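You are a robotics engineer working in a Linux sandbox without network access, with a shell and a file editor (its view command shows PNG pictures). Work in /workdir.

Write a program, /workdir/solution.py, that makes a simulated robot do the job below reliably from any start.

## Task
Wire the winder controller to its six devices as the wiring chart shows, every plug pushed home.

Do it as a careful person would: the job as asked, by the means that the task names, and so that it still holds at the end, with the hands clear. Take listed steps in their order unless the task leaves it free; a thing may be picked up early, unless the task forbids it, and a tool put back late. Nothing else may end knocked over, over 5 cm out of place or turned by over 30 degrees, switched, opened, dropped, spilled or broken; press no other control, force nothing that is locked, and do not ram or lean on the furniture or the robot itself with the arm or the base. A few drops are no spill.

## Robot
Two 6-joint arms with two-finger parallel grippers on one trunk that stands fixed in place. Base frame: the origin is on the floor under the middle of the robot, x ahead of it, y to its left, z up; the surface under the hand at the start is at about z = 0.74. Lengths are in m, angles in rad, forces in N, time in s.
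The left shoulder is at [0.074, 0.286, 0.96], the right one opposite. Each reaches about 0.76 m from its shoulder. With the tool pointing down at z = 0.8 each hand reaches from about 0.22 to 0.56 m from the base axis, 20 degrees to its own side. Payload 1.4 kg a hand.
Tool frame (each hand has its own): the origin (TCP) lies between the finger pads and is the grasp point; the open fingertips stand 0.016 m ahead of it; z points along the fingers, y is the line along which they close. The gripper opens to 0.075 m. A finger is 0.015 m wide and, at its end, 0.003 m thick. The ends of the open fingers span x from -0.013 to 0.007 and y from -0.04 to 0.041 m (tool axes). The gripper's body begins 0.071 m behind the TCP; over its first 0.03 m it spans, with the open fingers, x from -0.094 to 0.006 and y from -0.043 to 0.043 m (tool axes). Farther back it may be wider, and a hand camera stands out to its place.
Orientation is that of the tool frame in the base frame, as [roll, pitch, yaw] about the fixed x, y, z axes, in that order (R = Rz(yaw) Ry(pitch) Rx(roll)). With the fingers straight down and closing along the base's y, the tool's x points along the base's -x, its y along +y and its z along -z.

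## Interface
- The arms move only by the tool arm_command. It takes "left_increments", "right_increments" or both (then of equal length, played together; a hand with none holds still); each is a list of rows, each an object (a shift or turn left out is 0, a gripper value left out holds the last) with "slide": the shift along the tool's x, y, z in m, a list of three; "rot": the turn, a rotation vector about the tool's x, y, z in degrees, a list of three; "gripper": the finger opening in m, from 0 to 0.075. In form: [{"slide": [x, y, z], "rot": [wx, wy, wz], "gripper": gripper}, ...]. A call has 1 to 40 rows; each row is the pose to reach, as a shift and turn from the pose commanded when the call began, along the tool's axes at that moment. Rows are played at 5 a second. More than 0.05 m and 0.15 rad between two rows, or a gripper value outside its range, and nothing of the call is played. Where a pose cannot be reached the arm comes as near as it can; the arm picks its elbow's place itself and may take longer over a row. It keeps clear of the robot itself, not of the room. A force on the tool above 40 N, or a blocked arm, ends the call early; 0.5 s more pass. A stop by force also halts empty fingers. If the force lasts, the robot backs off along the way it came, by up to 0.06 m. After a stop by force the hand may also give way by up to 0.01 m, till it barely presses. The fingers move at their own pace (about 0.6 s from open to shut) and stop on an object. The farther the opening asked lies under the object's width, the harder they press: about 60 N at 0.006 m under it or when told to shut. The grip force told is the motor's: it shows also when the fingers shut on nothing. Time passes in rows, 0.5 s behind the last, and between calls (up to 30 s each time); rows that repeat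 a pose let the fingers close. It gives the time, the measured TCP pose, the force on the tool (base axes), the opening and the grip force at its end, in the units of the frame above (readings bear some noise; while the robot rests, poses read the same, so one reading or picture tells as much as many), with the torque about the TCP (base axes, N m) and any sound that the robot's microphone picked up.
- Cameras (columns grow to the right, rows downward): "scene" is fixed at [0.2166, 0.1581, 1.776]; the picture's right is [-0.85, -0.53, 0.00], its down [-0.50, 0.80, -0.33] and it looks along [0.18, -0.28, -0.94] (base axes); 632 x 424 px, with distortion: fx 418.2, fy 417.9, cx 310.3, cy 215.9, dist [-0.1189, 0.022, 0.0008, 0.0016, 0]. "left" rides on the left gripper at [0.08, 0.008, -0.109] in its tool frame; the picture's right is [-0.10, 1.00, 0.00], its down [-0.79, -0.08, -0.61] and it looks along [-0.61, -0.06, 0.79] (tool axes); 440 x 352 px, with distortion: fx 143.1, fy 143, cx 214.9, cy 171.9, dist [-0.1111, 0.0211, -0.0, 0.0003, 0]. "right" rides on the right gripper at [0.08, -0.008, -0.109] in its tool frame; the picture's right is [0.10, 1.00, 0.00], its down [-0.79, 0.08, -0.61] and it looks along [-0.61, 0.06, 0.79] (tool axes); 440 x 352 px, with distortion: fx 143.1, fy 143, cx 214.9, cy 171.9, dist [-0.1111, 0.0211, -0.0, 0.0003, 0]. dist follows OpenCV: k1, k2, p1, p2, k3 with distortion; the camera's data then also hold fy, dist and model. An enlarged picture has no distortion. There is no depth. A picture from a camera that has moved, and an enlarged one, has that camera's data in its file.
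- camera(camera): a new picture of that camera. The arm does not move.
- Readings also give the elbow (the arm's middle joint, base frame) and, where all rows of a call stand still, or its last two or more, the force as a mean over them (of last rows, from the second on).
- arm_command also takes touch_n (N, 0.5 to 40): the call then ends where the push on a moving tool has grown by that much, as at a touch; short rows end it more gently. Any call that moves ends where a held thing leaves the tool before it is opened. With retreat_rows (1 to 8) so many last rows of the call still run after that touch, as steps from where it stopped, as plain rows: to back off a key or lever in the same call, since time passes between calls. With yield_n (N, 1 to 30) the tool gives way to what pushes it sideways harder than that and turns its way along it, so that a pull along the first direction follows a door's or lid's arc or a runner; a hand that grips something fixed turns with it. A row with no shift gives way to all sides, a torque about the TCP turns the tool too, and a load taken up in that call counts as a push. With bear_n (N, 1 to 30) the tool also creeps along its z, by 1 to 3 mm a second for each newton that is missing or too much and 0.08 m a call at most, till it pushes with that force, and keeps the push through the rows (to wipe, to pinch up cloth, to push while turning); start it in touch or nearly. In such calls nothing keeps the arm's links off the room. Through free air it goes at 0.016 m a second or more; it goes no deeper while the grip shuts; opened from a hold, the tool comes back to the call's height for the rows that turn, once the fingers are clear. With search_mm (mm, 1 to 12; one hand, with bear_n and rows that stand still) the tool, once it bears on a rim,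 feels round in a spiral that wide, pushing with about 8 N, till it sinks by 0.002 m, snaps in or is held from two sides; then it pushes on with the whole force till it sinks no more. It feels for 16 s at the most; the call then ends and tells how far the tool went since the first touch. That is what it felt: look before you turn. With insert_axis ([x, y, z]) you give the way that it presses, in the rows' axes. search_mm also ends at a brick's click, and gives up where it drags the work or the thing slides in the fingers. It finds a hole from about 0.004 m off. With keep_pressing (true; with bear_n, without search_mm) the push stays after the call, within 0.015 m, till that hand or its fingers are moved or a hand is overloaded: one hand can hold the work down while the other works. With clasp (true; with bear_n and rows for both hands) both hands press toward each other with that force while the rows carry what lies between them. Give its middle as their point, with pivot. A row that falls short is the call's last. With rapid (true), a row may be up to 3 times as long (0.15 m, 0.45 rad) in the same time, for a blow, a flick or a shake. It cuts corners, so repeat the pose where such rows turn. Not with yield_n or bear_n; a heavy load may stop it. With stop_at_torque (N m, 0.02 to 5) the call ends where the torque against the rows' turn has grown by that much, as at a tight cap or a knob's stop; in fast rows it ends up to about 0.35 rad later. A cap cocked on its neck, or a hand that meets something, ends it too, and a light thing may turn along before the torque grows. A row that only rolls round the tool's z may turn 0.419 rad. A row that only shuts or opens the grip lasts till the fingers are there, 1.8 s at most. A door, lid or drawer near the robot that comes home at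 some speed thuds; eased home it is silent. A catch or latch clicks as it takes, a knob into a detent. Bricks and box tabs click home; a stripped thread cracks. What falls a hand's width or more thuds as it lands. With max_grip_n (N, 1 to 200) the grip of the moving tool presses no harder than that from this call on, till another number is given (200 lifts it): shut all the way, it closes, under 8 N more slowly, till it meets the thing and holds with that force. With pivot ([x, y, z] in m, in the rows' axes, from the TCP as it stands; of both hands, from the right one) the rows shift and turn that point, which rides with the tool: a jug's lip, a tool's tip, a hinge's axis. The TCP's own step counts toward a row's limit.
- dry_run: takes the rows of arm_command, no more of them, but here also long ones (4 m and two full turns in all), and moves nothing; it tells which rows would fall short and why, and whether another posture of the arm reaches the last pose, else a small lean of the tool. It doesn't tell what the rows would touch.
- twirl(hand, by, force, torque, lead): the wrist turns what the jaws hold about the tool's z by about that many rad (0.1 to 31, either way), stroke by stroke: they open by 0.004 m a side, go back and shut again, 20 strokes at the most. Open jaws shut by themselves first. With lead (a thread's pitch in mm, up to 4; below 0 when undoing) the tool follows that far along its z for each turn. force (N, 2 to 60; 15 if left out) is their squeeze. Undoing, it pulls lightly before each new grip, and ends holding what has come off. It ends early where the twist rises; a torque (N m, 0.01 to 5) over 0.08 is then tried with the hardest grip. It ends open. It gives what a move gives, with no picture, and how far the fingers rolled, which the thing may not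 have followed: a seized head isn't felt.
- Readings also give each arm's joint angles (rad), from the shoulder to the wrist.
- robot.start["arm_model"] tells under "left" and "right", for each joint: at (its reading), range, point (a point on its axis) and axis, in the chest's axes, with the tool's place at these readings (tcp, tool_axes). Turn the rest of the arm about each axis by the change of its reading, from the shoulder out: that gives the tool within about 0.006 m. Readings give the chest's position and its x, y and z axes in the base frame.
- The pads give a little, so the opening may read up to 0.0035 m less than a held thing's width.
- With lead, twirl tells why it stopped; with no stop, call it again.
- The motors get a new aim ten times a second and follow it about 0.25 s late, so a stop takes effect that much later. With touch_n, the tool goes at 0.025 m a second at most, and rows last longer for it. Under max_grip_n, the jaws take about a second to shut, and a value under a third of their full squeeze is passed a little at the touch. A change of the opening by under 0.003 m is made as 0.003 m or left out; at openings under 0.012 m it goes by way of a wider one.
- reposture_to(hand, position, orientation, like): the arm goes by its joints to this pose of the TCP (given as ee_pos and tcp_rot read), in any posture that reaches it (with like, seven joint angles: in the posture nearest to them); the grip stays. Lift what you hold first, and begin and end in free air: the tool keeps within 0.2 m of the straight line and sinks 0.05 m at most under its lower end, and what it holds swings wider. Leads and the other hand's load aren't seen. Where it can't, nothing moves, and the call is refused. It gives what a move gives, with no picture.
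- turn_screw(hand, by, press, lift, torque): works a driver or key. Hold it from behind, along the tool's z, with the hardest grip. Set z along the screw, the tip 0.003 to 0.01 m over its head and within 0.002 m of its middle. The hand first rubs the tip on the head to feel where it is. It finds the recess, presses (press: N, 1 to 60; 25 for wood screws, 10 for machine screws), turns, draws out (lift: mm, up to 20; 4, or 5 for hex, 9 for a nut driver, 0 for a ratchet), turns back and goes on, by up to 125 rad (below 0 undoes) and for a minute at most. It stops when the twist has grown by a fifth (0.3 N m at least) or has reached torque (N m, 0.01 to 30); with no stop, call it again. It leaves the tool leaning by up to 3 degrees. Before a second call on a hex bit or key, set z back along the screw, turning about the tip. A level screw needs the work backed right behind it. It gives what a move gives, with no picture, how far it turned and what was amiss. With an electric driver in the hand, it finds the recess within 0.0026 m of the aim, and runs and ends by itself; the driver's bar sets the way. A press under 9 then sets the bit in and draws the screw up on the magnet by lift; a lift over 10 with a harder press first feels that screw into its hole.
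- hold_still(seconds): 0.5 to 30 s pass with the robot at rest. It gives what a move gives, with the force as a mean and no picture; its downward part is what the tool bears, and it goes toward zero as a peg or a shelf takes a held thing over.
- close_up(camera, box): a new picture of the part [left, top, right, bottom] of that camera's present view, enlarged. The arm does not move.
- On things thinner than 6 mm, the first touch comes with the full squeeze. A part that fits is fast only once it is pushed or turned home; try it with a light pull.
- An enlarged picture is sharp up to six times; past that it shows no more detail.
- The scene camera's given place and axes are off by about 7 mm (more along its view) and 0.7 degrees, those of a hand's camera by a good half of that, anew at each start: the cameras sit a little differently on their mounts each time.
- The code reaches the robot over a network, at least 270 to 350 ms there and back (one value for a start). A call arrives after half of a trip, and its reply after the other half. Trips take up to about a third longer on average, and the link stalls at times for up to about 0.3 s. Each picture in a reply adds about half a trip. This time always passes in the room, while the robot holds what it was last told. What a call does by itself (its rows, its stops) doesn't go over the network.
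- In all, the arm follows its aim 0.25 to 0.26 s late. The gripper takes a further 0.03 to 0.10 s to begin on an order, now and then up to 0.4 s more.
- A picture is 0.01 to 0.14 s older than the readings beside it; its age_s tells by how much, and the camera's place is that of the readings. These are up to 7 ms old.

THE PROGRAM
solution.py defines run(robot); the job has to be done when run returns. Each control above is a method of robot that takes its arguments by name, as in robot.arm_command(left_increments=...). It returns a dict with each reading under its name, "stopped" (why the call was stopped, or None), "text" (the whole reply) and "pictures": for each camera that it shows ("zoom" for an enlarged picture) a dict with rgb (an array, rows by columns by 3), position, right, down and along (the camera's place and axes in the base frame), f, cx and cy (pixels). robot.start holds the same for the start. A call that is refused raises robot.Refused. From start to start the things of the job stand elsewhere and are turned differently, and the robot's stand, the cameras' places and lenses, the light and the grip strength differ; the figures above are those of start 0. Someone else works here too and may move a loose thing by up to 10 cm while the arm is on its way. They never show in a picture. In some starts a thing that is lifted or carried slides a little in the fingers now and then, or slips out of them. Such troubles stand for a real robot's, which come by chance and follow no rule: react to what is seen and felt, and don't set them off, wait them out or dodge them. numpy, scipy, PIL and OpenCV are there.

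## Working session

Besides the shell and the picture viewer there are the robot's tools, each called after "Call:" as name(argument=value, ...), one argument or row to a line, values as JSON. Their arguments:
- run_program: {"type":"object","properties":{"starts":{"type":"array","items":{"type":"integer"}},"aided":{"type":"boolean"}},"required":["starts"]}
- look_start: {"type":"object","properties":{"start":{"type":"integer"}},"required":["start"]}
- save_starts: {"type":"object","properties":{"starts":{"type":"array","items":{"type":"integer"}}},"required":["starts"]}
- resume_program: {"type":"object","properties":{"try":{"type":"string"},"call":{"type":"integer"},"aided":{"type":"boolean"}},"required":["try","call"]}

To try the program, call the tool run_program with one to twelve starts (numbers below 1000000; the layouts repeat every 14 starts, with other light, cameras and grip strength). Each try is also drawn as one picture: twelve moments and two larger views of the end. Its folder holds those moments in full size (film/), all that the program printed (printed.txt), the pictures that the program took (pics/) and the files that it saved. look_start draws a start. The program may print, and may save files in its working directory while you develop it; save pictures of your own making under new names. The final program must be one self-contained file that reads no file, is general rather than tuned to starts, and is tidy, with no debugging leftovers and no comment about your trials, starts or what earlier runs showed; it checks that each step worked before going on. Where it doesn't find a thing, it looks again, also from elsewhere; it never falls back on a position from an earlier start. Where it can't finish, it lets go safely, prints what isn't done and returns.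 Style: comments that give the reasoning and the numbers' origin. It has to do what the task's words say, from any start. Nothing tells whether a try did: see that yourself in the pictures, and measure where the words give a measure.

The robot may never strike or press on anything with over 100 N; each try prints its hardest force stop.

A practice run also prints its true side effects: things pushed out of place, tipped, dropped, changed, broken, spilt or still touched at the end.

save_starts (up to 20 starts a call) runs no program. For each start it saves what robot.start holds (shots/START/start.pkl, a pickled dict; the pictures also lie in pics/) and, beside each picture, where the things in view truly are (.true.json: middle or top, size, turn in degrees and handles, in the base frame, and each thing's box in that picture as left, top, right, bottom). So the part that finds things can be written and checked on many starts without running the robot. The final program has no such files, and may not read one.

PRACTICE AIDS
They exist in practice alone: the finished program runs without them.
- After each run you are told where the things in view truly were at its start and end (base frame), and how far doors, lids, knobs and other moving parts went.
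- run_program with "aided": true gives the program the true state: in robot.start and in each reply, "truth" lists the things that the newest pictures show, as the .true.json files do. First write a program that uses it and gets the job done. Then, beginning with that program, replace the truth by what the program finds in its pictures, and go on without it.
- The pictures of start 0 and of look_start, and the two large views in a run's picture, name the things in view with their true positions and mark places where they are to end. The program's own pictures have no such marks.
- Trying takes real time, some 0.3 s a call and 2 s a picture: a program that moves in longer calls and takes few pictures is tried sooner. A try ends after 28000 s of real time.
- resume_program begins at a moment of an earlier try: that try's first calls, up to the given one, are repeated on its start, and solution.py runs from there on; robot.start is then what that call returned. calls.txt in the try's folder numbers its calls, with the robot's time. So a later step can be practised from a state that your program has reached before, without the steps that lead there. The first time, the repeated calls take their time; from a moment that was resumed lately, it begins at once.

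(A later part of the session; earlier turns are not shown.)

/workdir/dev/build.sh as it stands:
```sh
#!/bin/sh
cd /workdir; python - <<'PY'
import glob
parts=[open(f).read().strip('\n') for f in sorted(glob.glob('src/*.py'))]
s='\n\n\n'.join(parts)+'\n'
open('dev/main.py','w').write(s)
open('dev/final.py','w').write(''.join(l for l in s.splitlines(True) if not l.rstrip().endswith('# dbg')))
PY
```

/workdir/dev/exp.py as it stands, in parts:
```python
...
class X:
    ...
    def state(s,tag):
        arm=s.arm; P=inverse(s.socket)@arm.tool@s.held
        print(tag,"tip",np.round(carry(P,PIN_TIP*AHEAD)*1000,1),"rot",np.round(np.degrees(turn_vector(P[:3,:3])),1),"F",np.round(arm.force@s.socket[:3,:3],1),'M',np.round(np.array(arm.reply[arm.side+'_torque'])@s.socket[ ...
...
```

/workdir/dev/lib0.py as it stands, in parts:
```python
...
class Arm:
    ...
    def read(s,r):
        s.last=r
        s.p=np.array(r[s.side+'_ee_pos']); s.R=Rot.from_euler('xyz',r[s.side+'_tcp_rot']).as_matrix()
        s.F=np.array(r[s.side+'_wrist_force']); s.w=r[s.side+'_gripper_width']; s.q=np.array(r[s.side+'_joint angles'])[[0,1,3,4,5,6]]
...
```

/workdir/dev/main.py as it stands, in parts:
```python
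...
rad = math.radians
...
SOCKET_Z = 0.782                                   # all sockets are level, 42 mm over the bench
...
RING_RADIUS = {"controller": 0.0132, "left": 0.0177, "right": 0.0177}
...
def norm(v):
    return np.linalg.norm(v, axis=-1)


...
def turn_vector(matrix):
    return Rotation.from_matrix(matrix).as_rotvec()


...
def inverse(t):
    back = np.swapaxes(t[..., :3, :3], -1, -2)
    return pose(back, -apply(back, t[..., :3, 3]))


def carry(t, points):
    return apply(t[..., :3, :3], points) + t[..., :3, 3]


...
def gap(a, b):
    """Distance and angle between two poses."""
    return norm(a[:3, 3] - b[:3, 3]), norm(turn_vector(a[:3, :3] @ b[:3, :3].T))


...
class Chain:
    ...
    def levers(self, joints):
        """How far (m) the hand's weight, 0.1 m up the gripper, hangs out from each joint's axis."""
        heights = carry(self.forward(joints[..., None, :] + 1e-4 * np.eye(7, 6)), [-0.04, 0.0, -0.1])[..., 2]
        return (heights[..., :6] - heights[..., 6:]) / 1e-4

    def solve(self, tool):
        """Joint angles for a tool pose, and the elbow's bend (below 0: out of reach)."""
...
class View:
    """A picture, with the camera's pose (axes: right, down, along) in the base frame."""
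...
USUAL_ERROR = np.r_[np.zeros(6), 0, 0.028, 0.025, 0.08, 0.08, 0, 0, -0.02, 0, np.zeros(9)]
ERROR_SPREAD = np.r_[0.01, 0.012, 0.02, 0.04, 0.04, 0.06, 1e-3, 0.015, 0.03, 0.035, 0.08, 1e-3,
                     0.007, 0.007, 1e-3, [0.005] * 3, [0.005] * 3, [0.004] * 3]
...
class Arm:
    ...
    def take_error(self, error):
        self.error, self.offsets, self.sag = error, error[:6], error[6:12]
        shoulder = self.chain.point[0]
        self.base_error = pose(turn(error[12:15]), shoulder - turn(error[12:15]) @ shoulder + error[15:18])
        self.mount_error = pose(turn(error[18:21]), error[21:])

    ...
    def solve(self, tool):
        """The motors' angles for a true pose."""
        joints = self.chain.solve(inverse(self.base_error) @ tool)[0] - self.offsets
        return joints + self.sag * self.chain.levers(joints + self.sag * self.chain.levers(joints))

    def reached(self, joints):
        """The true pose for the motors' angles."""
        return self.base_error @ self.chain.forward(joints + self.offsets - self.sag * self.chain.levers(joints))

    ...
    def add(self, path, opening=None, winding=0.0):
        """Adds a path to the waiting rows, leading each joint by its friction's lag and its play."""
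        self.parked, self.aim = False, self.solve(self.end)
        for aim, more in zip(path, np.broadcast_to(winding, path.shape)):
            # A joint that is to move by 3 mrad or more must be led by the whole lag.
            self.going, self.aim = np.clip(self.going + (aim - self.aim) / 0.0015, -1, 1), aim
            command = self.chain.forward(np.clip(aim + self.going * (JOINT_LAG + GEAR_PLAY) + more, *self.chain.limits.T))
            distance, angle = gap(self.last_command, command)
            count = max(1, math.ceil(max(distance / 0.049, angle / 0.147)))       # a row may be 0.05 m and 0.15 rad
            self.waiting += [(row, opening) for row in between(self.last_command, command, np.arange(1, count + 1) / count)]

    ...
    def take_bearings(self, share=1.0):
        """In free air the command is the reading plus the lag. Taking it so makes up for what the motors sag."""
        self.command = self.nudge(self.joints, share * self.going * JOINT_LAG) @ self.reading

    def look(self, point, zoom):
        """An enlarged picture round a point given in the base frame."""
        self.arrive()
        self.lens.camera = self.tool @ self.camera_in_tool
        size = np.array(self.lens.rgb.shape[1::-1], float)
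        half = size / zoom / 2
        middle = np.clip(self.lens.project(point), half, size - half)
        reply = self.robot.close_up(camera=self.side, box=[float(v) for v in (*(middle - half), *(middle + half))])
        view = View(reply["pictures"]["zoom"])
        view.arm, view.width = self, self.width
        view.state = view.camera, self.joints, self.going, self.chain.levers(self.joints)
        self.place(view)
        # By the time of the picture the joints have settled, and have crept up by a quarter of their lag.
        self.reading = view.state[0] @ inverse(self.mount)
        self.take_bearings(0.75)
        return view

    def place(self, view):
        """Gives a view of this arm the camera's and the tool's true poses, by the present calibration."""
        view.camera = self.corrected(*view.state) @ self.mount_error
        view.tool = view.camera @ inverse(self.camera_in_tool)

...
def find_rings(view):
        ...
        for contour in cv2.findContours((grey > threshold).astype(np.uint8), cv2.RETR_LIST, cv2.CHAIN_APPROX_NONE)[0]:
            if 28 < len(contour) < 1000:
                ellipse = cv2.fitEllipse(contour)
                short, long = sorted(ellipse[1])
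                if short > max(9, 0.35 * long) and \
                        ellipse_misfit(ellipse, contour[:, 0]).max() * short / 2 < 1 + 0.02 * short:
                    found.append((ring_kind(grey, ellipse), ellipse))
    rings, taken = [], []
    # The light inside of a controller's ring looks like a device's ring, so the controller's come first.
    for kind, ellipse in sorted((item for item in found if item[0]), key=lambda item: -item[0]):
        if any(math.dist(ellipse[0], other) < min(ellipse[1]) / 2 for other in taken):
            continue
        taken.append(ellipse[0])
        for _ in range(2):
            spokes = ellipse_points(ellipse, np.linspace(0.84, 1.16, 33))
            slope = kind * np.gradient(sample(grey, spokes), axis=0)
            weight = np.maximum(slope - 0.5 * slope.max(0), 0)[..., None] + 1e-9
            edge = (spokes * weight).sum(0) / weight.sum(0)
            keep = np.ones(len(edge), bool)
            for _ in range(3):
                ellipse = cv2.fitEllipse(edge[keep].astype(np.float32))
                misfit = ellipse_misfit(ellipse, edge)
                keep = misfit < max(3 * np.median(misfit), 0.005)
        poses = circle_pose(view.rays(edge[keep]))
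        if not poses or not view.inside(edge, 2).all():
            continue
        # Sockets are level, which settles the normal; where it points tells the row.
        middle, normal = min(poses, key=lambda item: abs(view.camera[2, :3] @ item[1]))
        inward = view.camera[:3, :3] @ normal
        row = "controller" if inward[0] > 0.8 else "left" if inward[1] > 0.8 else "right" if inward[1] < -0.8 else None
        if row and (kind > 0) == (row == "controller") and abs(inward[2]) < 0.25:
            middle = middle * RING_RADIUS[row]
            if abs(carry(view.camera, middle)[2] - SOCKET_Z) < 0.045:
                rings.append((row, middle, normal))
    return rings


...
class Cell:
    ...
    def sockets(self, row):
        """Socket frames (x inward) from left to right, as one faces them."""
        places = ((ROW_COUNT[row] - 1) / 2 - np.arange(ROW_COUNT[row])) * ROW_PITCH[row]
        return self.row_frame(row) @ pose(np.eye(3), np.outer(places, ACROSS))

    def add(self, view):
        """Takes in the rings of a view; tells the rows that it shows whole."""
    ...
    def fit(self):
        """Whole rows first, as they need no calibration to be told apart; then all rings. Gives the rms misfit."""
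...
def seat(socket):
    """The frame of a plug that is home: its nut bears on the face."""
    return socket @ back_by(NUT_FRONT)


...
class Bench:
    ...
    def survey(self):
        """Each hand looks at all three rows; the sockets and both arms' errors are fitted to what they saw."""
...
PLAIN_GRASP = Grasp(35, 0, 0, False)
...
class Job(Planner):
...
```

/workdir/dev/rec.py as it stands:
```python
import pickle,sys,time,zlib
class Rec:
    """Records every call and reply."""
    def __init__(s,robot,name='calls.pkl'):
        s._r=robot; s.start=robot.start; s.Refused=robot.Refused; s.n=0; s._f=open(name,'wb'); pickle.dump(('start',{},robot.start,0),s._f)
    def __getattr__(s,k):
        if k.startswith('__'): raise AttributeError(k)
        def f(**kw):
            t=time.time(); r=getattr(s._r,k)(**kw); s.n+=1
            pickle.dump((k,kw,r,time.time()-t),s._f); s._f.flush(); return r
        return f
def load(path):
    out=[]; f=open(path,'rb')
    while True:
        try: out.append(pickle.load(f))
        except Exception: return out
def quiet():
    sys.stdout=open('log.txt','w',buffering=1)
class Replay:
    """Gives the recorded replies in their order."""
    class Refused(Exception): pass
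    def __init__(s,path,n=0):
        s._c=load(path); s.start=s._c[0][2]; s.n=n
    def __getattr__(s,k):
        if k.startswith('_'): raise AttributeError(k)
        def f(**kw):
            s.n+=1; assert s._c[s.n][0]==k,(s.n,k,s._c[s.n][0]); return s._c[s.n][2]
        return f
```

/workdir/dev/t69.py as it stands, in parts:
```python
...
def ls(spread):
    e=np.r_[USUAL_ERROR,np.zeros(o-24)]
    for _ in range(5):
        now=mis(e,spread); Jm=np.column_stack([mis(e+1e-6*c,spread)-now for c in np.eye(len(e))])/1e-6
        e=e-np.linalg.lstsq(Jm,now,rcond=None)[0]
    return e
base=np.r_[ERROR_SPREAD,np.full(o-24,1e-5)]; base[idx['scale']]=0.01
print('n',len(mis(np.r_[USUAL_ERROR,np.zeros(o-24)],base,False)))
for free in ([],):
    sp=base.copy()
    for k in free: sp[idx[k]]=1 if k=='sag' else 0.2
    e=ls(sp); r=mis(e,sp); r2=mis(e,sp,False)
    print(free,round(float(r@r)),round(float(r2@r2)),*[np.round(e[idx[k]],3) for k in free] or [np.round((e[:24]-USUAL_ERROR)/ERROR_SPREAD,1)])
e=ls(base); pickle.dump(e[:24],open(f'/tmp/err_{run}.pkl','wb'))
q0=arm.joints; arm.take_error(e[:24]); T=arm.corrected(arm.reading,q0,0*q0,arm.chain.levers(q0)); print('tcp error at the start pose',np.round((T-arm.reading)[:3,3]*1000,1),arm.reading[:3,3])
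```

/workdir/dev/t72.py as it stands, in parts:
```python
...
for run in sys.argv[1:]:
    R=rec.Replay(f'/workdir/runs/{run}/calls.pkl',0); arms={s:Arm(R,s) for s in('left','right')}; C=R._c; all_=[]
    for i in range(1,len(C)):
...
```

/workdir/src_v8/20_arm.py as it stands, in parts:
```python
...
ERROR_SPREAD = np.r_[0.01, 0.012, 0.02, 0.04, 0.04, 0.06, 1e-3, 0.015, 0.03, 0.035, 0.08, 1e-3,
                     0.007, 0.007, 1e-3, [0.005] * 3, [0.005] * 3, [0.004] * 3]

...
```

```bash
cd /workdir/dev; cat > t74.py <<'PY'
from devrun import *
import main
main.DEBUG=lambda *a,**k:None
for run in '020_start0 020_start5 023_start15 023_start18 024_start17 024_start24 030_start101 030_start105 031_start107 031_start98 032_start100 032_start108 032_start112 032_start119'.split():
    try:
        R=rec.Replay(f'/workdir/runs/{run}/calls.pkl',0)
        J=Job(R); J.survey(); J.robot=None
        for a in J.arms: a.robot=None
        pickle.dump(J,open(f'/tmp/sv_{run}.pkl','wb'))
        print(run,len(J.cell.views))
        for arm in J.arms: print('   ',np.round((arm.error-USUAL_ERROR)/ERROR_SPREAD,1))
    except Exception as e: print(run,'failed',repr(e)[:100])
PY
python t74.py | grep -v ^survey
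```

```text
020_start0 failed FileNotFoundError(2, 'No such file or directory')
020_start5 failed FileNotFoundError(2, 'No such file or directory')
023_start15 failed FileNotFoundError(2, 'No such file or directory')
023_start18 failed FileNotFoundError(2, 'No such file or directory')
024_start17 failed FileNotFoundError(2, 'No such file or directory')
024_start24 failed FileNotFoundError(2, 'No such file or directory')
030_start101 9
    [-0.3  0.7  0.7 -0.1 -0.6  0.8  0.  -0.2 -0.   0.   0.1  0.   1.2 -0.1  0.  -0.2  0.6  0.8  0.1  0.6  0.7  1.   1.3  1.4]
    [-0.6  0.4  0.3  0.7 -0.6 -0.3  0.  -1.6  0.1  0.8  1.  -0.   0.  -0.1 -0.1  0.2 -0.6 -0.7  0.3  0.4 -0.1 -0.7  0.   2.3]
030_start105 9
    [-0.1  0.1  0.3  0.1 -0.   0.2  0.  -0.8  0.1 -1.   1.4 -0.   0.1  0.4  0.   0.2 -0.  -0.  -0.4  0.  -0.1 -0.7 -0.2 -0.1]
    [ 0.2  0.2  0.5 -0.5  0.1  0.3  0.  -0.3  0.4  1.1  1.  -0.   0.3 -0.7  0.  -0.2  0.   0.   2.3 -0.6 -0.7  0.4  0.2 -0.1]
031_start107 9
    [-0.3  0.2  0.2 -0.7 -0.5  0.4  0.  -0.2  0.1 -1.1  0.8 -0.   0.1  0.5  0.   0.2  0.1  0.5 -0.4  0.4  0.   0.4  0.3 -2. ]
    [ 0.   0.1  0.4 -0.8  0.1 -1.4  0.   0.2  0.6  0.9  0.7 -0.   0.1 -0.9  0.  -0.2 -0.1  0.   0.7  0.3  0.1  0.7  1.1  1.4]
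031_start98 10
    [ 1.3  0.1  0.8 -0.7  0.9 -0.   0.  -0.6 -0.1 -0.8 -0.3 -0.   0.2 -0.8 -0.1 -0.3 -0.7  0.4  0.3  0.8  0.6 -0.9  0.3  2.5]
    [ 0.7 -0.4  0.9 -0.   1.1 -0.2 -0.  -1.1  0.2  0.5  0.7 -0.   0.3  0.3  0.1  0.3  0.7 -0.6  1.   1.5  0.1 -0.4  0.7 -0.5]
032_start100 11
    [ -0.5   0.8  -3.5   0.3  -1.6   1.    0.   -0.5  -2.2   1.2   0.9  -0.   -0.3 -12.9   0.   -0.3   1.   -6.7   4.   -0.2   0.    0.6  -0.8   0.1]
    [-0.8 -0.5  0.7 -1.5 -0.2  0.5  0.  -0.8  1.  -0.4 -0.2 -0.  -0.9  0.9 -0.1  0.3 -1.   0.2 -0.3 -0.  -0.3  0.4  0.1  1.6]
032_start108 12
    [-0.9  0.7  0.4  0.5 -0.9  0.3  0.   0.3  0.6 -0.4  0.6 -0.   0.8 -0.3  0.1  2.   0.1  0.6 -0.6 -0.1  0.4 -0.1  0.9  0.8]
    [ 1.   0.4  0.3 -0.9  1.  -0.2  0.  -0.4  0.2  0.5  1.  -0.   0.5 -0.5  0.1 -2.  -0.1 -0.  -0.   0.6  0.7 -0.2  1.2 -0.5]
032_start112 9
    [ 1.5  0.3  0.6 -1.1  1.  -0.1  0.   0.1  0.7 -0.3  0.5 -0.  -0.1  0.6 -0.1 -0.4 -0.5  1.6  0.9  0.5 -0.3 -0.2  1.7  0. ]
    [ 0.7 -0.3  0.3  0.3  1.1 -0.1  0.  -1.1  0.1  1.2  1.1 -0.   0.5  0.2  0.1  0.4  0.5 -0.9  1.7  1.7 -1.7 -0.7  0.2  3.3]
032_start119 9
    [-0.2  0.1  0.5 -0.1 -0.2  0.1  0.  -0.2  0.2 -0.9  1.1 -0.  -0.   0.2  0.   0.3  0.   0.3 -0.2 -0.  -0.4  0.5 -1.  -0.3]
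    [ 0.1  0.   0.5 -0.4  0.1  0.4  0.   0.1  0.3  0.3  0.1 -0.   0.2 -0.3  0.  -0.3 -0.   0.  -0.5  0.   1.1  0.1 -0.4  1. ]
```

```bash
cd /workdir; python - <<'PY'
def sub(f,a,b):
    s=open(f).read(); assert s.count(a)==1,(f,a,s.count(a)); open(f,'w').write(s.replace(a,b))
F='src/30_rings.py'
sub(F,'''    # The light inside of a controller's ring looks like a device's ring, so the controller's come first.
    for kind, ellipse in sorted((item for item in found if item[0]), key=lambda item: -item[0]):
        if any(math.dist(ellipse[0], other) < min(ellipse[1]) / 2 for other in taken):
            continue
        taken.append(ellipse[0])
''','''    for kind, ellipse in found:
        if not kind or any(kind == other and math.dist(ellipse[0], place) < min(ellipse[1]) / 2 for other, place in taken):
            continue
        taken.append((kind, ellipse[0]))
''')
sub(F,'''        if row and (kind > 0) == (row == "controller") and abs(inward[2]) < 0.25:
            middle = middle * RING_RADIUS[row]
            if abs(carry(view.camera, middle)[2] - SOCKET_Z) < 0.045:
''','''        # The inside of either kind of ring may look like the other kind. Before the fit, a hand may be off by 9 degrees.
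        if row and (kind > 0) == (row == "controller") and abs(inward[2]) < 0.25:
            middle = middle * RING_RADIUS[row]
            if abs(carry(view.camera, middle)[2] - SOCKET_Z) < 0.01 + rad(9) * norm(middle):
''')
A='src/20_arm.py'
sub(A,'''        reply = self.robot.close_up(camera=self.side, box=[float(v) for v in (*(middle - half), *(middle + half))])
        view = View(reply["pictures"]["zoom"])
        view.arm, view.width = self, self.width
        view.state = view.camera, self.joints, self.going, self.chain.levers(self.joints)
        self.place(view)
        # By the time of the picture the joints have settled, and have crept up by a quarter of their lag.
        self.reading = view.state[0] @ inverse(self.mount)
        self.take_bearings(0.75)
''','''        for _ in range(5):
            reply = self.robot.close_up(camera=self.side, box=[float(v) for v in (*(middle - half), *(middle + half))])
            view, before = View(reply["pictures"]["zoom"]), self.reading
            self.reading = view.camera @ inverse(self.mount)
            # An arm at rest creeps by 2 mm at the most. One that still swings is some degrees off its readings.
            if gap(before, self.reading)[0] < 0.0025:
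                break
        view.arm, view.width = self, self.width
        view.state = view.camera, self.joints, self.going, self.chain.levers(self.joints)
        self.place(view)
        self.take_bearings(0.75)                   # by now the joints have crept up by a quarter of their lag
''')
sub(A,'''            # A joint that is to move by 3 mrad or more must be led by the whole lag.
            self.going, self.aim = np.clip(self.going + (aim - self.aim) / 0.0015, -1, 1), aim
''','''            change, self.aim = aim - self.aim, aim
            # A joint that is to move by 3 mrad or more must be led by the whole lag.
            self.going = np.clip(self.going + change / 0.0015, -1, 1)
''')
sub(A,'''            count = max(1, math.ceil(max(distance / 0.049, angle / 0.147)))       # a row may be 0.05 m and 0.15 rad
''','''            # A row may be 0.05 m and 0.15 rad. Big joints that go faster than that set the arm swinging.
            count = max(1, math.ceil(max(distance / 0.049, angle / 0.147, np.abs(change[:3]).max() / 0.15)))
''')
PY
sh dev/build.sh; cd dev; cat > t75.py <<'PY'
from devrun import *
import main,glob
TR={3:(0.52,-0.05),7:(0.47,-0.1),9:(0.47,-0.1),0:(0.57,-0.1),2:(0.47,-0.1),10:(0.52,-0.1)}
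for bs in (0.005,0.012,0.02):
  main.ERROR_SPREAD[15:17]=bs; main.ERROR_SPREAD[17]=min(bs,0.008); print('base shift',bs)
  for f in sorted(glob.glob('/tmp/sv_*.pkl')):
    J=pickle.load(open(f,'rb')); C=J.cell; n=int(f.split('start')[1][:-4]); cx,cy=TR[n%14]
    views=[v for i,v in enumerate(C.views) if (n,i) not in((100,6),(100,7),(108,6))]
    C.views=[]; C.rows={}
    for a in J.arms: a.take_error(USUAL_ERROR)
    for v in views: v.arm.place(v); C.add(v)
    m=C.fit()
    err=[np.r_[(C.rows[r][:2]-t[:2])*1000,np.degrees(C.rows[r][2]-t[2])] for r,t in (('controller',np.array((cx,cy,0))),('left',np.array((cx-0.145,cy+0.34,math.pi/2))),('right',np.array((cx-0.145,cy-0.34,-math.pi/2))))]
    print(' ',n,[len(v.rings) for v in views],round(m,2),np.round(np.ravel(err),1),np.round(np.array([a.error[15:18] for a in J.arms])*1000).tolist())
    if n in (100,119):
        arm=J.left; e0=arm.error.copy(); T=pickle.load(open(f'/tmp/err_033_start{n}.pkl','rb'))
        for row,k,t in (('controller',0,(cx,cy,0)),('left',1,(cx-0.145,cy+0.34,math.pi/2))):
            arm.take_error(e0); s=C.sockets(row)[k]; tool=seat(s)@PLAIN_GRASP.hold; q=arm.solve(tool)
            arm.take_error(T); keep=C.rows[row]; C.rows[row]=[*t,0]; s2=C.sockets(row)[k]; C.rows[row]=keep
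            E=inverse(seat(s2))@arm.reached(q)@inverse(PLAIN_GRASP.hold); print('        ',row,np.round(E[:3,3]*1000,1),np.round(np.degrees(turn_vector(E[:3,:3])),1))
PY
python t75.py
```

```text
base shift 0.005
  101 [6, 6, 3, 3, 3, 3, 5, 3, 3] 0.48 [-7.6 -3.9 -0.6 -5.3 -2.8  0.2 -8.6 -4.5 -0.8] [[-1.0, 3.0, 4.0], [1.0, -3.0, -3.0]]
  105 [6, 6, 3, 3, 3, 3, 7, 3, 3] 0.54 [-1.9  0.7 -0.  -3.   2.8  0.  -1.7  0.5 -0.3] [[1.0, -0.0, -0.0], [-1.0, 0.0, 0.0]]
  107 [6, 6, 3, 3, 3, 3, 7, 3, 3] 0.48 [ 4.1 -5.6 -0.7  4.8 -1.8 -0.3  1.5 -5.7 -0.8] [[1.0, 1.0, 2.0], [-1.0, -1.0, 0.0]]
  98 [6, 6, 3, 3, 3, 3, 3, 6, 3, 3] 0.59 [-2.  -2.3 -0.1 -1.5 -0.8  0.8 -5.1 -3.7 -0.6] [[-1.0, -3.0, 2.0], [1.0, 3.0, -3.0]]
  100 [6, 6, 3, 3, 3, 3, 7, 3, 4] 0.62 [15.3 -2.6 -0.5 17.6 -2.  -0.4 11.7 -2.5 -0.5] [[-8.0, 1.0, 3.0], [8.0, -1.0, 2.0]]
         controller [ 1.6  0.6 -5.9] [ 0.9 -0.5 -0.1]
         left [ 3.   2.6 -5.8] [ 0.3 -1.3 -0.5]
  108 [6, 6, 3, 3, 3, 3, 4, 3, 7, 3, 3] 0.54 [-4.4 -4.9 -0.3 -3.2 -3.7 -0.  -5.9 -4.7 -0.6] [[10.0, 0.0, 3.0], [-10.0, -0.0, 0.0]]
  112 [6, 6, 3, 3, 3, 3, 7, 3, 3] 0.68 [-1.2 -4.1 -0.8  1.6 -1.8 -0.1 -5.2 -3.3 -1.2] [[-2.0, -3.0, 8.0], [2.0, 3.0, -5.0]]
  119 [6, 6, 3, 3, 3, 3, 7, 3, 3] 0.42 [-1.9 -0.8 -0.3 -2.8  1.5 -0.1 -3.  -1.4 -0.4] [[2.0, 0.0, 1.0], [-2.0, -0.0, 0.0]]
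         controller [1.8 0.3 0.3] [ 0.4  0.1 -0.3]
         left [ 4.6  1.6 -0.5] [ 0.4 -0.6 -0.5]
base shift 0.012
  101 [6, 6, 3, 3, 3, 3, 5, 3, 3] 0.47 [-7.4 -3.7 -0.6 -5.3 -2.5  0.3 -8.2 -4.4 -0.8] [[-1.0, 3.0, 5.0], [1.0, -3.0, -4.0]]
  105 [6, 6, 3, 3, 3, 3, 7, 3, 3] 0.54 [-2.   0.3 -0.1 -2.7  2.5 -0.  -2.2  0.2 -0.4] [[2.0, -0.0, -0.0], [-2.0, 0.0, 0.0]]
  107 [6, 6, 3, 3, 3, 3, 7, 3, 3] 0.48 [ 4.  -6.1 -0.8  5.1 -2.1 -0.4  0.9 -6.  -0.9] [[2.0, 1.0, 3.0], [-2.0, -1.0, 0.0]]
  98 [6, 6, 3, 3, 3, 3, 3, 6, 3, 3] 0.58 [-1.7 -1.4 -0.  -1.9 -0.1  0.9 -4.2 -3.1 -0.6] [[-2.0, -4.0, 2.0], [2.0, 4.0, -4.0]]
  100 [6, 6, 3, 3, 3, 3, 7, 3, 4] 0.61 [16.1 -0.3 -0.1 16.4 -0.3 -0.  14.5 -1.  -0.1] [[-10.0, 1.0, 3.0], [10.0, -1.0, 3.0]]
         controller [ 1.8  0.3 -5.7] [ 0.8 -0.5 -0.1]
         left [ 2.8  2.2 -5.7] [ 0.3 -1.2 -0.5]
  108 [6, 6, 3, 3, 3, 3, 4, 3, 7, 3, 3] 0.52 [-5.3 -8.1 -0.8 -1.6 -5.9 -0.4 -9.3 -6.9 -1. ] [[13.0, 0.0, 3.0], [-13.0, -0.0, 0.0]]
  112 [6, 6, 3, 3, 3, 3, 7, 3, 3] 0.67 [-0.7 -2.9 -0.6  1.2 -0.8  0.  -3.9 -2.6 -1.1] [[-3.0, -3.0, 9.0], [3.0, 3.0, -6.0]]
  119 [6, 6, 3, 3, 3, 3, 7, 3, 3] 0.42 [-2.  -1.4 -0.4 -2.4  1.1 -0.2 -3.6 -1.8 -0.5] [[2.0, -0.0, 2.0], [-2.0, 0.0, 0.0]]
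         controller [1.9 0.2 0.3] [ 0.4  0.  -0.3]
         left [ 4.6  1.5 -0.6] [ 0.4 -0.6 -0.5]
base shift 0.02
  101 [6, 6, 3, 3, 3, 3, 5, 3, 3] 0.47 [-7.4 -3.7 -0.6 -5.4 -2.4  0.3 -8.1 -4.4 -0.8] [[-1.0, 3.0, 5.0], [1.0, -3.0, -4.0]]
  105 [6, 6, 3, 3, 3, 3, 7, 3, 3] 0.54 [-2.1  0.2 -0.1 -2.7  2.5 -0.  -2.3  0.1 -0.4] [[2.0, -0.0, -0.0], [-2.0, 0.0, 0.0]]
  107 [6, 6, 3, 3, 3, 3, 7, 3, 3] 0.48 [ 4.  -6.2 -0.8  5.2 -2.2 -0.4  0.8 -6.1 -0.9] [[2.0, 1.0, 3.0], [-2.0, -1.0, 0.0]]
  98 [6, 6, 3, 3, 3, 3, 3, 6, 3, 3] 0.58 [-1.6 -1.2 -0.  -2.  -0.   0.9 -4.1 -2.9 -0.6] [[-2.0, -4.0, 2.0], [2.0, 4.0, -4.0]]
  100 [6, 6, 3, 3, 3, 3, 7, 3, 4] 0.6 [16.2  0.2 -0.  16.2  0.   0.  15.1 -0.7 -0.1] [[-10.0, 1.0, 3.0], [10.0, -1.0, 3.0]]
         controller [ 1.8  0.3 -5.6] [ 0.8 -0.5 -0.1]
         left [ 2.8  2.2 -5.6] [ 0.3 -1.2 -0.5]
  108 [6, 6, 3, 3, 3, 3, 4, 3, 7, 3, 3] 0.51 [ -5.5  -8.8  -0.9  -1.3  -6.3  -0.5 -10.   -7.4  -1.1] [[13.0, 0.0, 3.0], [-13.0, -0.0, 0.0]]
  112 [6, 6, 3, 3, 3, 3, 7, 3, 3] 0.67 [-0.6 -2.7 -0.6  1.1 -0.6  0.1 -3.6 -2.4 -1.1] [[-3.0, -3.0, 9.0], [3.0, 3.0, -6.0]]
  119 [6, 6, 3, 3, 3, 3, 7, 3, 3] 0.42 [-2.1 -1.5 -0.4 -2.4  1.  -0.2 -3.8 -1.9 -0.5] [[2.0, -0.0, 2.0], [-2.0, 0.0, 0.0]]
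         controller [1.9 0.2 0.3] [ 0.4  0.  -0.3]
         left [ 4.6  1.5 -0.6] [ 0.4 -0.6 -0.5]
```

```bash
cd /workdir; python - <<'PY'
def sub(f,a,b):
    s=open(f).read(); assert s.count(a)==1,(f,a,s.count(a)); open(f,'w').write(s.replace(a,b))
sub('src/20_arm.py',"0.007, 0.007, 1e-3, [0.005] * 3, [0.005] * 3, [0.004] * 3]","0.007, 0.007, 1e-3, 0.01, 0.01, 0.006, [0.005] * 3, [0.004] * 3]")
PY
sh dev/build.sh; cd dev; python t56.py 032_start119/s0 2>&1 | tail -2 | cut -c1-200; cp full.py ../solution.py
```

```text
    white rank 41.1 outlook 54.9 1.1 right ('right', 0) [0.358 0.199]
  -> ('Connection', 'blue', 'right', np.float64(1.5), array([35.,  0.,  0.]), False, array([0.4083, 0.1431]), None)
```

Call:
run_program(
  starts=[103,104,106,121],
)

```text
start 103: the program ran to its end; ended at 270 s after 140 calls; force stops 0; side effects: none; picture: runs/034_start103/film.png
truly, at the start (base frame, m): orange lead middle [0.28, 0.02, 0.743]; orange plug middle [0.269, 0.254, 0.748], turned 3.0 degrees; orange plug middle [0.291, -0.214, 0.748], turned -177.0 degrees; purple lead middle [0.453, -0.11, 0.743]; purple plug middle [0.428, 0.121, 0.748], turned 3.0 degrees; purple plug middle [0.498, -0.338, 0.748], turned -173.0 degrees; yellow lead middle [0.339, -0.013, 0.743]; yellow plug middle [0.336, 0.221, 0.748], turned 1.0 degrees; yellow plug middle [0.342, -0.246, 0.748], turned -179.0 degrees; red lead middle [0.239, -0.089, 0.743]; red plug middle [0.245, 0.145, 0.748], turned -2.0 degrees; red plug middle [0.232, -0.323, 0.748], turned 178.0 degrees; blue lead middle [0.482, -0.027, 0.744]; blue plug middle [0.503, 0.206, 0.748], turned -4.0 degrees; blue plug middle [0.442, -0.257, 0.749], turned 169.0 degrees; white lead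 middle [0.396, -0.006, 0.743]
truly, at the end (base frame, m): orange lead middle [0.28, 0.02, 0.743]; orange plug middle [0.269, 0.254, 0.748], turned 3.0 degrees; orange plug middle [0.291, -0.214, 0.748], turned -177.0 degrees; purple lead middle [0.453, -0.11, 0.743]; purple plug middle [0.428, 0.121, 0.748], turned 3.0 degrees; purple plug middle [0.498, -0.338, 0.748], turned -173.0 degrees; yellow lead middle [0.339, -0.013, 0.743]; yellow plug middle [0.336, 0.221, 0.748], turned 1.0 degrees; yellow plug middle [0.342, -0.246, 0.748], turned -179.0 degrees; red lead middle [0.239, -0.089, 0.743]; red plug middle [0.245, 0.145, 0.748], turned -2.0 degrees; red plug middle [0.232, -0.323, 0.748], turned 178.0 degrees; blue lead middle [0.482, -0.027, 0.744]; blue plug middle [0.503, 0.206, 0.748], turned -4.0 degrees; blue plug middle [0.442, -0.257, 0.749], turned 169.0 degrees; white lead middle [0.396, -0.006, 0.743]

start 104: the program ran to its end; ended at 932 s after 339 calls; force stops 0; side effects: none; picture: runs/034_start104/film.png
truly, at the start (base frame, m): orange lead middle [0.223, -0.036, 0.744]; orange plug middle [0.256, 0.196, 0.748], turned -8.0 degrees; orange plug middle [0.178, -0.265, 0.749], turned 168.0 degrees; purple lead middle [0.418, -0.147, 0.744]; purple plug middle [0.375, 0.075, 0.748], turned -5.0 degrees; purple plug middle [0.455, -0.369, 0.748], turned 172.0 degrees; yellow lead middle [0.308, -0.174, 0.743]; yellow plug middle [0.277, 0.058, 0.748], turned 8.0 degrees; yellow plug middle [0.338, -0.406, 0.748], turned -172.0 degrees; red lead middle [0.189, -0.129, 0.743]; red plug middle [0.182, 0.103, 0.748], turned 2.0 degrees; red plug middle [0.204, -0.361, 0.748], turned 178.0 degrees; blue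 lead middle [0.417, -0.117, 0.743]; blue plug middle [0.431, 0.116, 0.748], turned -1.0 degrees; blue plug middle [0.391, -0.35, 0.748], turned 174.0 degrees; white lead middle [0.344, -0.063, 0.743]
truly, at the end (base frame, m): orange lead middle [0.274, 0.042, 0.759]; orange plug middle [0.235, 0.224, 0.782], turned 0.0 degrees; orange plug middle [0.454, -0.01, 0.782], turned -90.0 degrees; purple lead middle [0.311, 0.025, 0.764]; purple plug middle [0.325, 0.224, 0.782], turned 179.0 degrees; purple plug middle [0.454, -0.07, 0.783], turned -32.0 degrees; yellow lead middle [0.414, 0.086, 0.762]; yellow plug middle [0.415, 0.224, 0.782], turned 1.0 degrees; yellow plug middle [0.454, 0.05, 0.781], turned -87.0 degrees; red lead middle [0.193, -0.127, 0.743]; red plug middle [0.182, 0.106, 0.748], turned 1.0 degrees; red plug middle [0.204, -0.36, 0.748], turned 180.0 degrees; blue lead middle [0.312, -0.241, 0.758]; blue plug middle [0.454, -0.19, 0.782], turned -91.0 degrees; blue plug middle [0.325, -0.424, 0.782], turned -179.0 degrees; white lead middle [0.358, -0.233, 0.76]

start 106: the program ran to its end; ended at 665 s after 242 calls; force stops 0; side effects: none; picture: runs/034_start106/film.png
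truly, at the start (base frame, m): orange lead middle [0.343, -0.047, 0.743]; orange plug middle [0.35, 0.187, 0.748], turned -2.0 degrees; orange plug middle [0.336, -0.281, 0.748], turned 178.0 degrees; purple lead middle [0.446, -0.176, 0.743]; purple plug middle [0.454, 0.058, 0.748], turned -2.0 degrees; purple plug middle [0.438, -0.409, 0.748], turned 178.0 degrees; yellow lead middle [0.387, -0.173, 0.743]; yellow plug middle [0.401, 0.06, 0.748], turned -4.0 degrees; yellow plug middle [0.372, -0.407, 0.748], turned 176.0 degrees; red lead middle [0.291, -0.045, 0.743]; red plug middle [0.287, 0.189, 0.748], turned 1.0 degrees; red plug middle [0.294, -0.279, 0.748], turned -179.0 degrees; blue lead middle [0.56, -0.127, 0.743]; blue plug middle [0.554, 0.107, 0.748], turned 5.0 degrees; blue plug middle [0.545, -0.36, 0.748], turned 175.0 degrees; white lead middle [0.542, -0.032, 0.743]
truly, at the end (base frame, m): orange lead middle [0.373, 0.043, 0.759]; orange plug middle [0.335, 0.224, 0.782], turned 0.0 degrees; orange plug middle [0.554, -0.01, 0.781], turned -91.0 degrees; purple lead middle [0.414, 0.023, 0.759]; purple plug middle [0.425, 0.224, 0.782], turned 0.0 degrees; purple plug middle [0.553, -0.07, 0.781], turned -90.0 degrees; yellow lead middle [0.486, 0.059, 0.771]; yellow plug middle [0.515, 0.224, 0.782], turned 0.0 degrees; yellow plug middle [0.554, 0.05, 0.782], turned -90.0 degrees; red lead middle [0.379, -0.258, 0.761]; red plug middle [0.554, -0.25, 0.783], turned -90.0 degrees; red plug middle [0.335, -0.424, 0.782], turned 180.0 degrees; blue lead middle [0.413, -0.239, 0.759]; blue plug middle [0.554, -0.19, 0.782], turned -91.0 degrees; blue plug middle [0.425, -0.424, 0.782], turned -180.0 degrees; white lead middle [0.454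, -0.237, 0.759]

start 121: the program ran to its end; ended at 636 s after 241 calls; force stops 0; side effects: none; picture: runs/034_start121/film.png
truly, at the start (base frame, m): orange lead middle [0.242, -0.023, 0.743]; orange plug middle [0.217, 0.21, 0.748], turned 6.0 degrees; orange plug middle [0.266, -0.255, 0.748], turned -174.0 degrees; purple lead middle [0.42, -0.168, 0.744]; purple plug middle [0.384, 0.058, 0.748], turned -5.0 degrees; purple plug middle [0.464, -0.393, 0.748], turned -178.0 degrees; yellow lead middle [0.287, -0.176, 0.743]; yellow plug middle [0.269, 0.057, 0.748], turned 4.0 degrees; yellow plug middle [0.304, -0.41, 0.748], turned -176.0 degrees; red lead middle [0.177, -0.106, 0.743]; red plug middle [0.176, 0.128, 0.748], turned 0.0 degrees; red plug middle [0.177, -0.34, 0.748], turned -180.0 degrees; blue lead middle [0.443, -0.011, 0.743]; blue plug middle [0.478, 0.22, 0.748], turned -8.0 degrees; blue plug middle [0.401, -0.241, 0.748], turned 170.0 degrees; white lead middle [0.373, -0.084, 0.743]
truly, at the end (base frame, m): orange lead middle [0.275, 0.041, 0.76]; orange plug middle [0.235, 0.224, 0.782], turned 0.0 degrees; orange plug middle [0.454, -0.01, 0.782], turned -90.0 degrees; purple lead middle [0.313, 0.024, 0.759]; purple plug middle [0.325, 0.224, 0.782], turned 0.0 degrees; purple plug middle [0.454, -0.07, 0.782], turned -90.0 degrees; yellow lead middle [0.384, 0.064, 0.767]; yellow plug middle [0.454, 0.05, 0.782], turned -90.0 degrees; yellow plug middle [0.415, 0.224, 0.782], turned 0.0 degrees; red lead middle [0.177, -0.106, 0.743]; red plug middle [0.176, 0.128, 0.748], turned 0.0 degrees; red plug middle [0.177, -0.34, 0.748], turned -180.0 degrees; blue lead middle [0.312, -0.24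, 0.759]; blue plug middle [0.454, -0.19, 0.782], turned -91.0 degrees; blue plug middle [0.325, -0.424, 0.782], turned -180.0 degrees; white lead middle [0.358, -0.235, 0.76]
```

```bash
cd /workdir; ls runs | tail -8; for r in 034_start103; do echo == $r; sh dev/lg.sh $r 170 | head -80; done; cat dev/lg.sh; wc -l src/*.py
```

```text
032_start112
032_start119
033_start100
033_start119
034_start103
034_start104
034_start106
034_start121
== 034_start103
survey: misfit 0.56 {'controller': [0.524, -0.057, -0.003, -0.006], 'right': [0.376, -0.398, -1.577, -0.005], 'left': [0.38, 0.284, 1.58, -0.004]}
[v0 1 2 3 4 5] chart ['yellow', 'orange', 'purple', 'white', 'blue', 'red'] [-0.4 0.91 0.95 0.95 0.86 0.78] 0.5
[v6] chart ['yellow', 'orange', 'purple', 'white', 'blue', 'red'] [-0.4 0.91 0.95 0.95 0.86 0.78] 0.5
Trouble: the wiring chart could not be read
survey: misfit 0.57 {'controller': [0.522, -0.056, -0.005, -0.005], 'right': [0.376, -0.395, -1.583, -0.007], 'left': [0.378, 0.285, 1.575, -0.003]}
[v7 8 9 10 11 12] chart ['yellow', 'orange', 'purple', 'white', 'blue', 'red'] [-0.27 0.91 0.93 0.91 0.87 0.85] 0.57
[v13] chart ['yellow', 'orange', 'purple', 'white', 'blue', 'red'] [-0.27 0.91 0.93 0.91 0.87 0.85] 0.57
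Trouble: the wiring chart could not be read
survey: misfit 0.54 {'controller': [0.522, -0.056, -0.005, -0.005], 'right': [0.376, -0.395, -1.583, -0.007], 'left': [0.378, 0.285, 1.575, -0.003]}
[v14 15 16 17 18 19] chart ['yellow', 'orange', 'purple', 'white', 'blue', 'red'] [-0.26 0.92 0.95 0.94 0.86 0.84] 0.62
[v20] chart ['yellow', 'orange', 'purple', 'white', 'blue', 'red'] [-0.26 0.92 0.95 0.94 0.86 0.84] 0.62
Trouble: the wiring chart could not be read
Nothing is wired.
('WIRING WRONG', {})
#!/bin/sh
grep -v "rank\|checkpoint" /workdir/runs/$1/log.txt | sed 's/    \[view \([0-9]*\) .*/[v\1]/' | tr '\n' '\r' | sed 's/\]\r\[v/ /g; s/\(\[v[0-9 ]*\]\)\r/\1 /g' | tr '\r' '\n' | sed 's/  */ /g' | cut -c1-${2:-200}
   243 src/10_base.py
   207 src/20_arm.py
    96 src/30_rings.py
   101 src/35_cell.py
   228 src/40_plugs.py
    70 src/45_cords.py
   108 src/47_chart.py
   192 src/50_space.py
   238 src/60_bench.py
   306 src/70_hands.py
   245 src/80_job.py
   158 src/90_run.py
  2192 total
```

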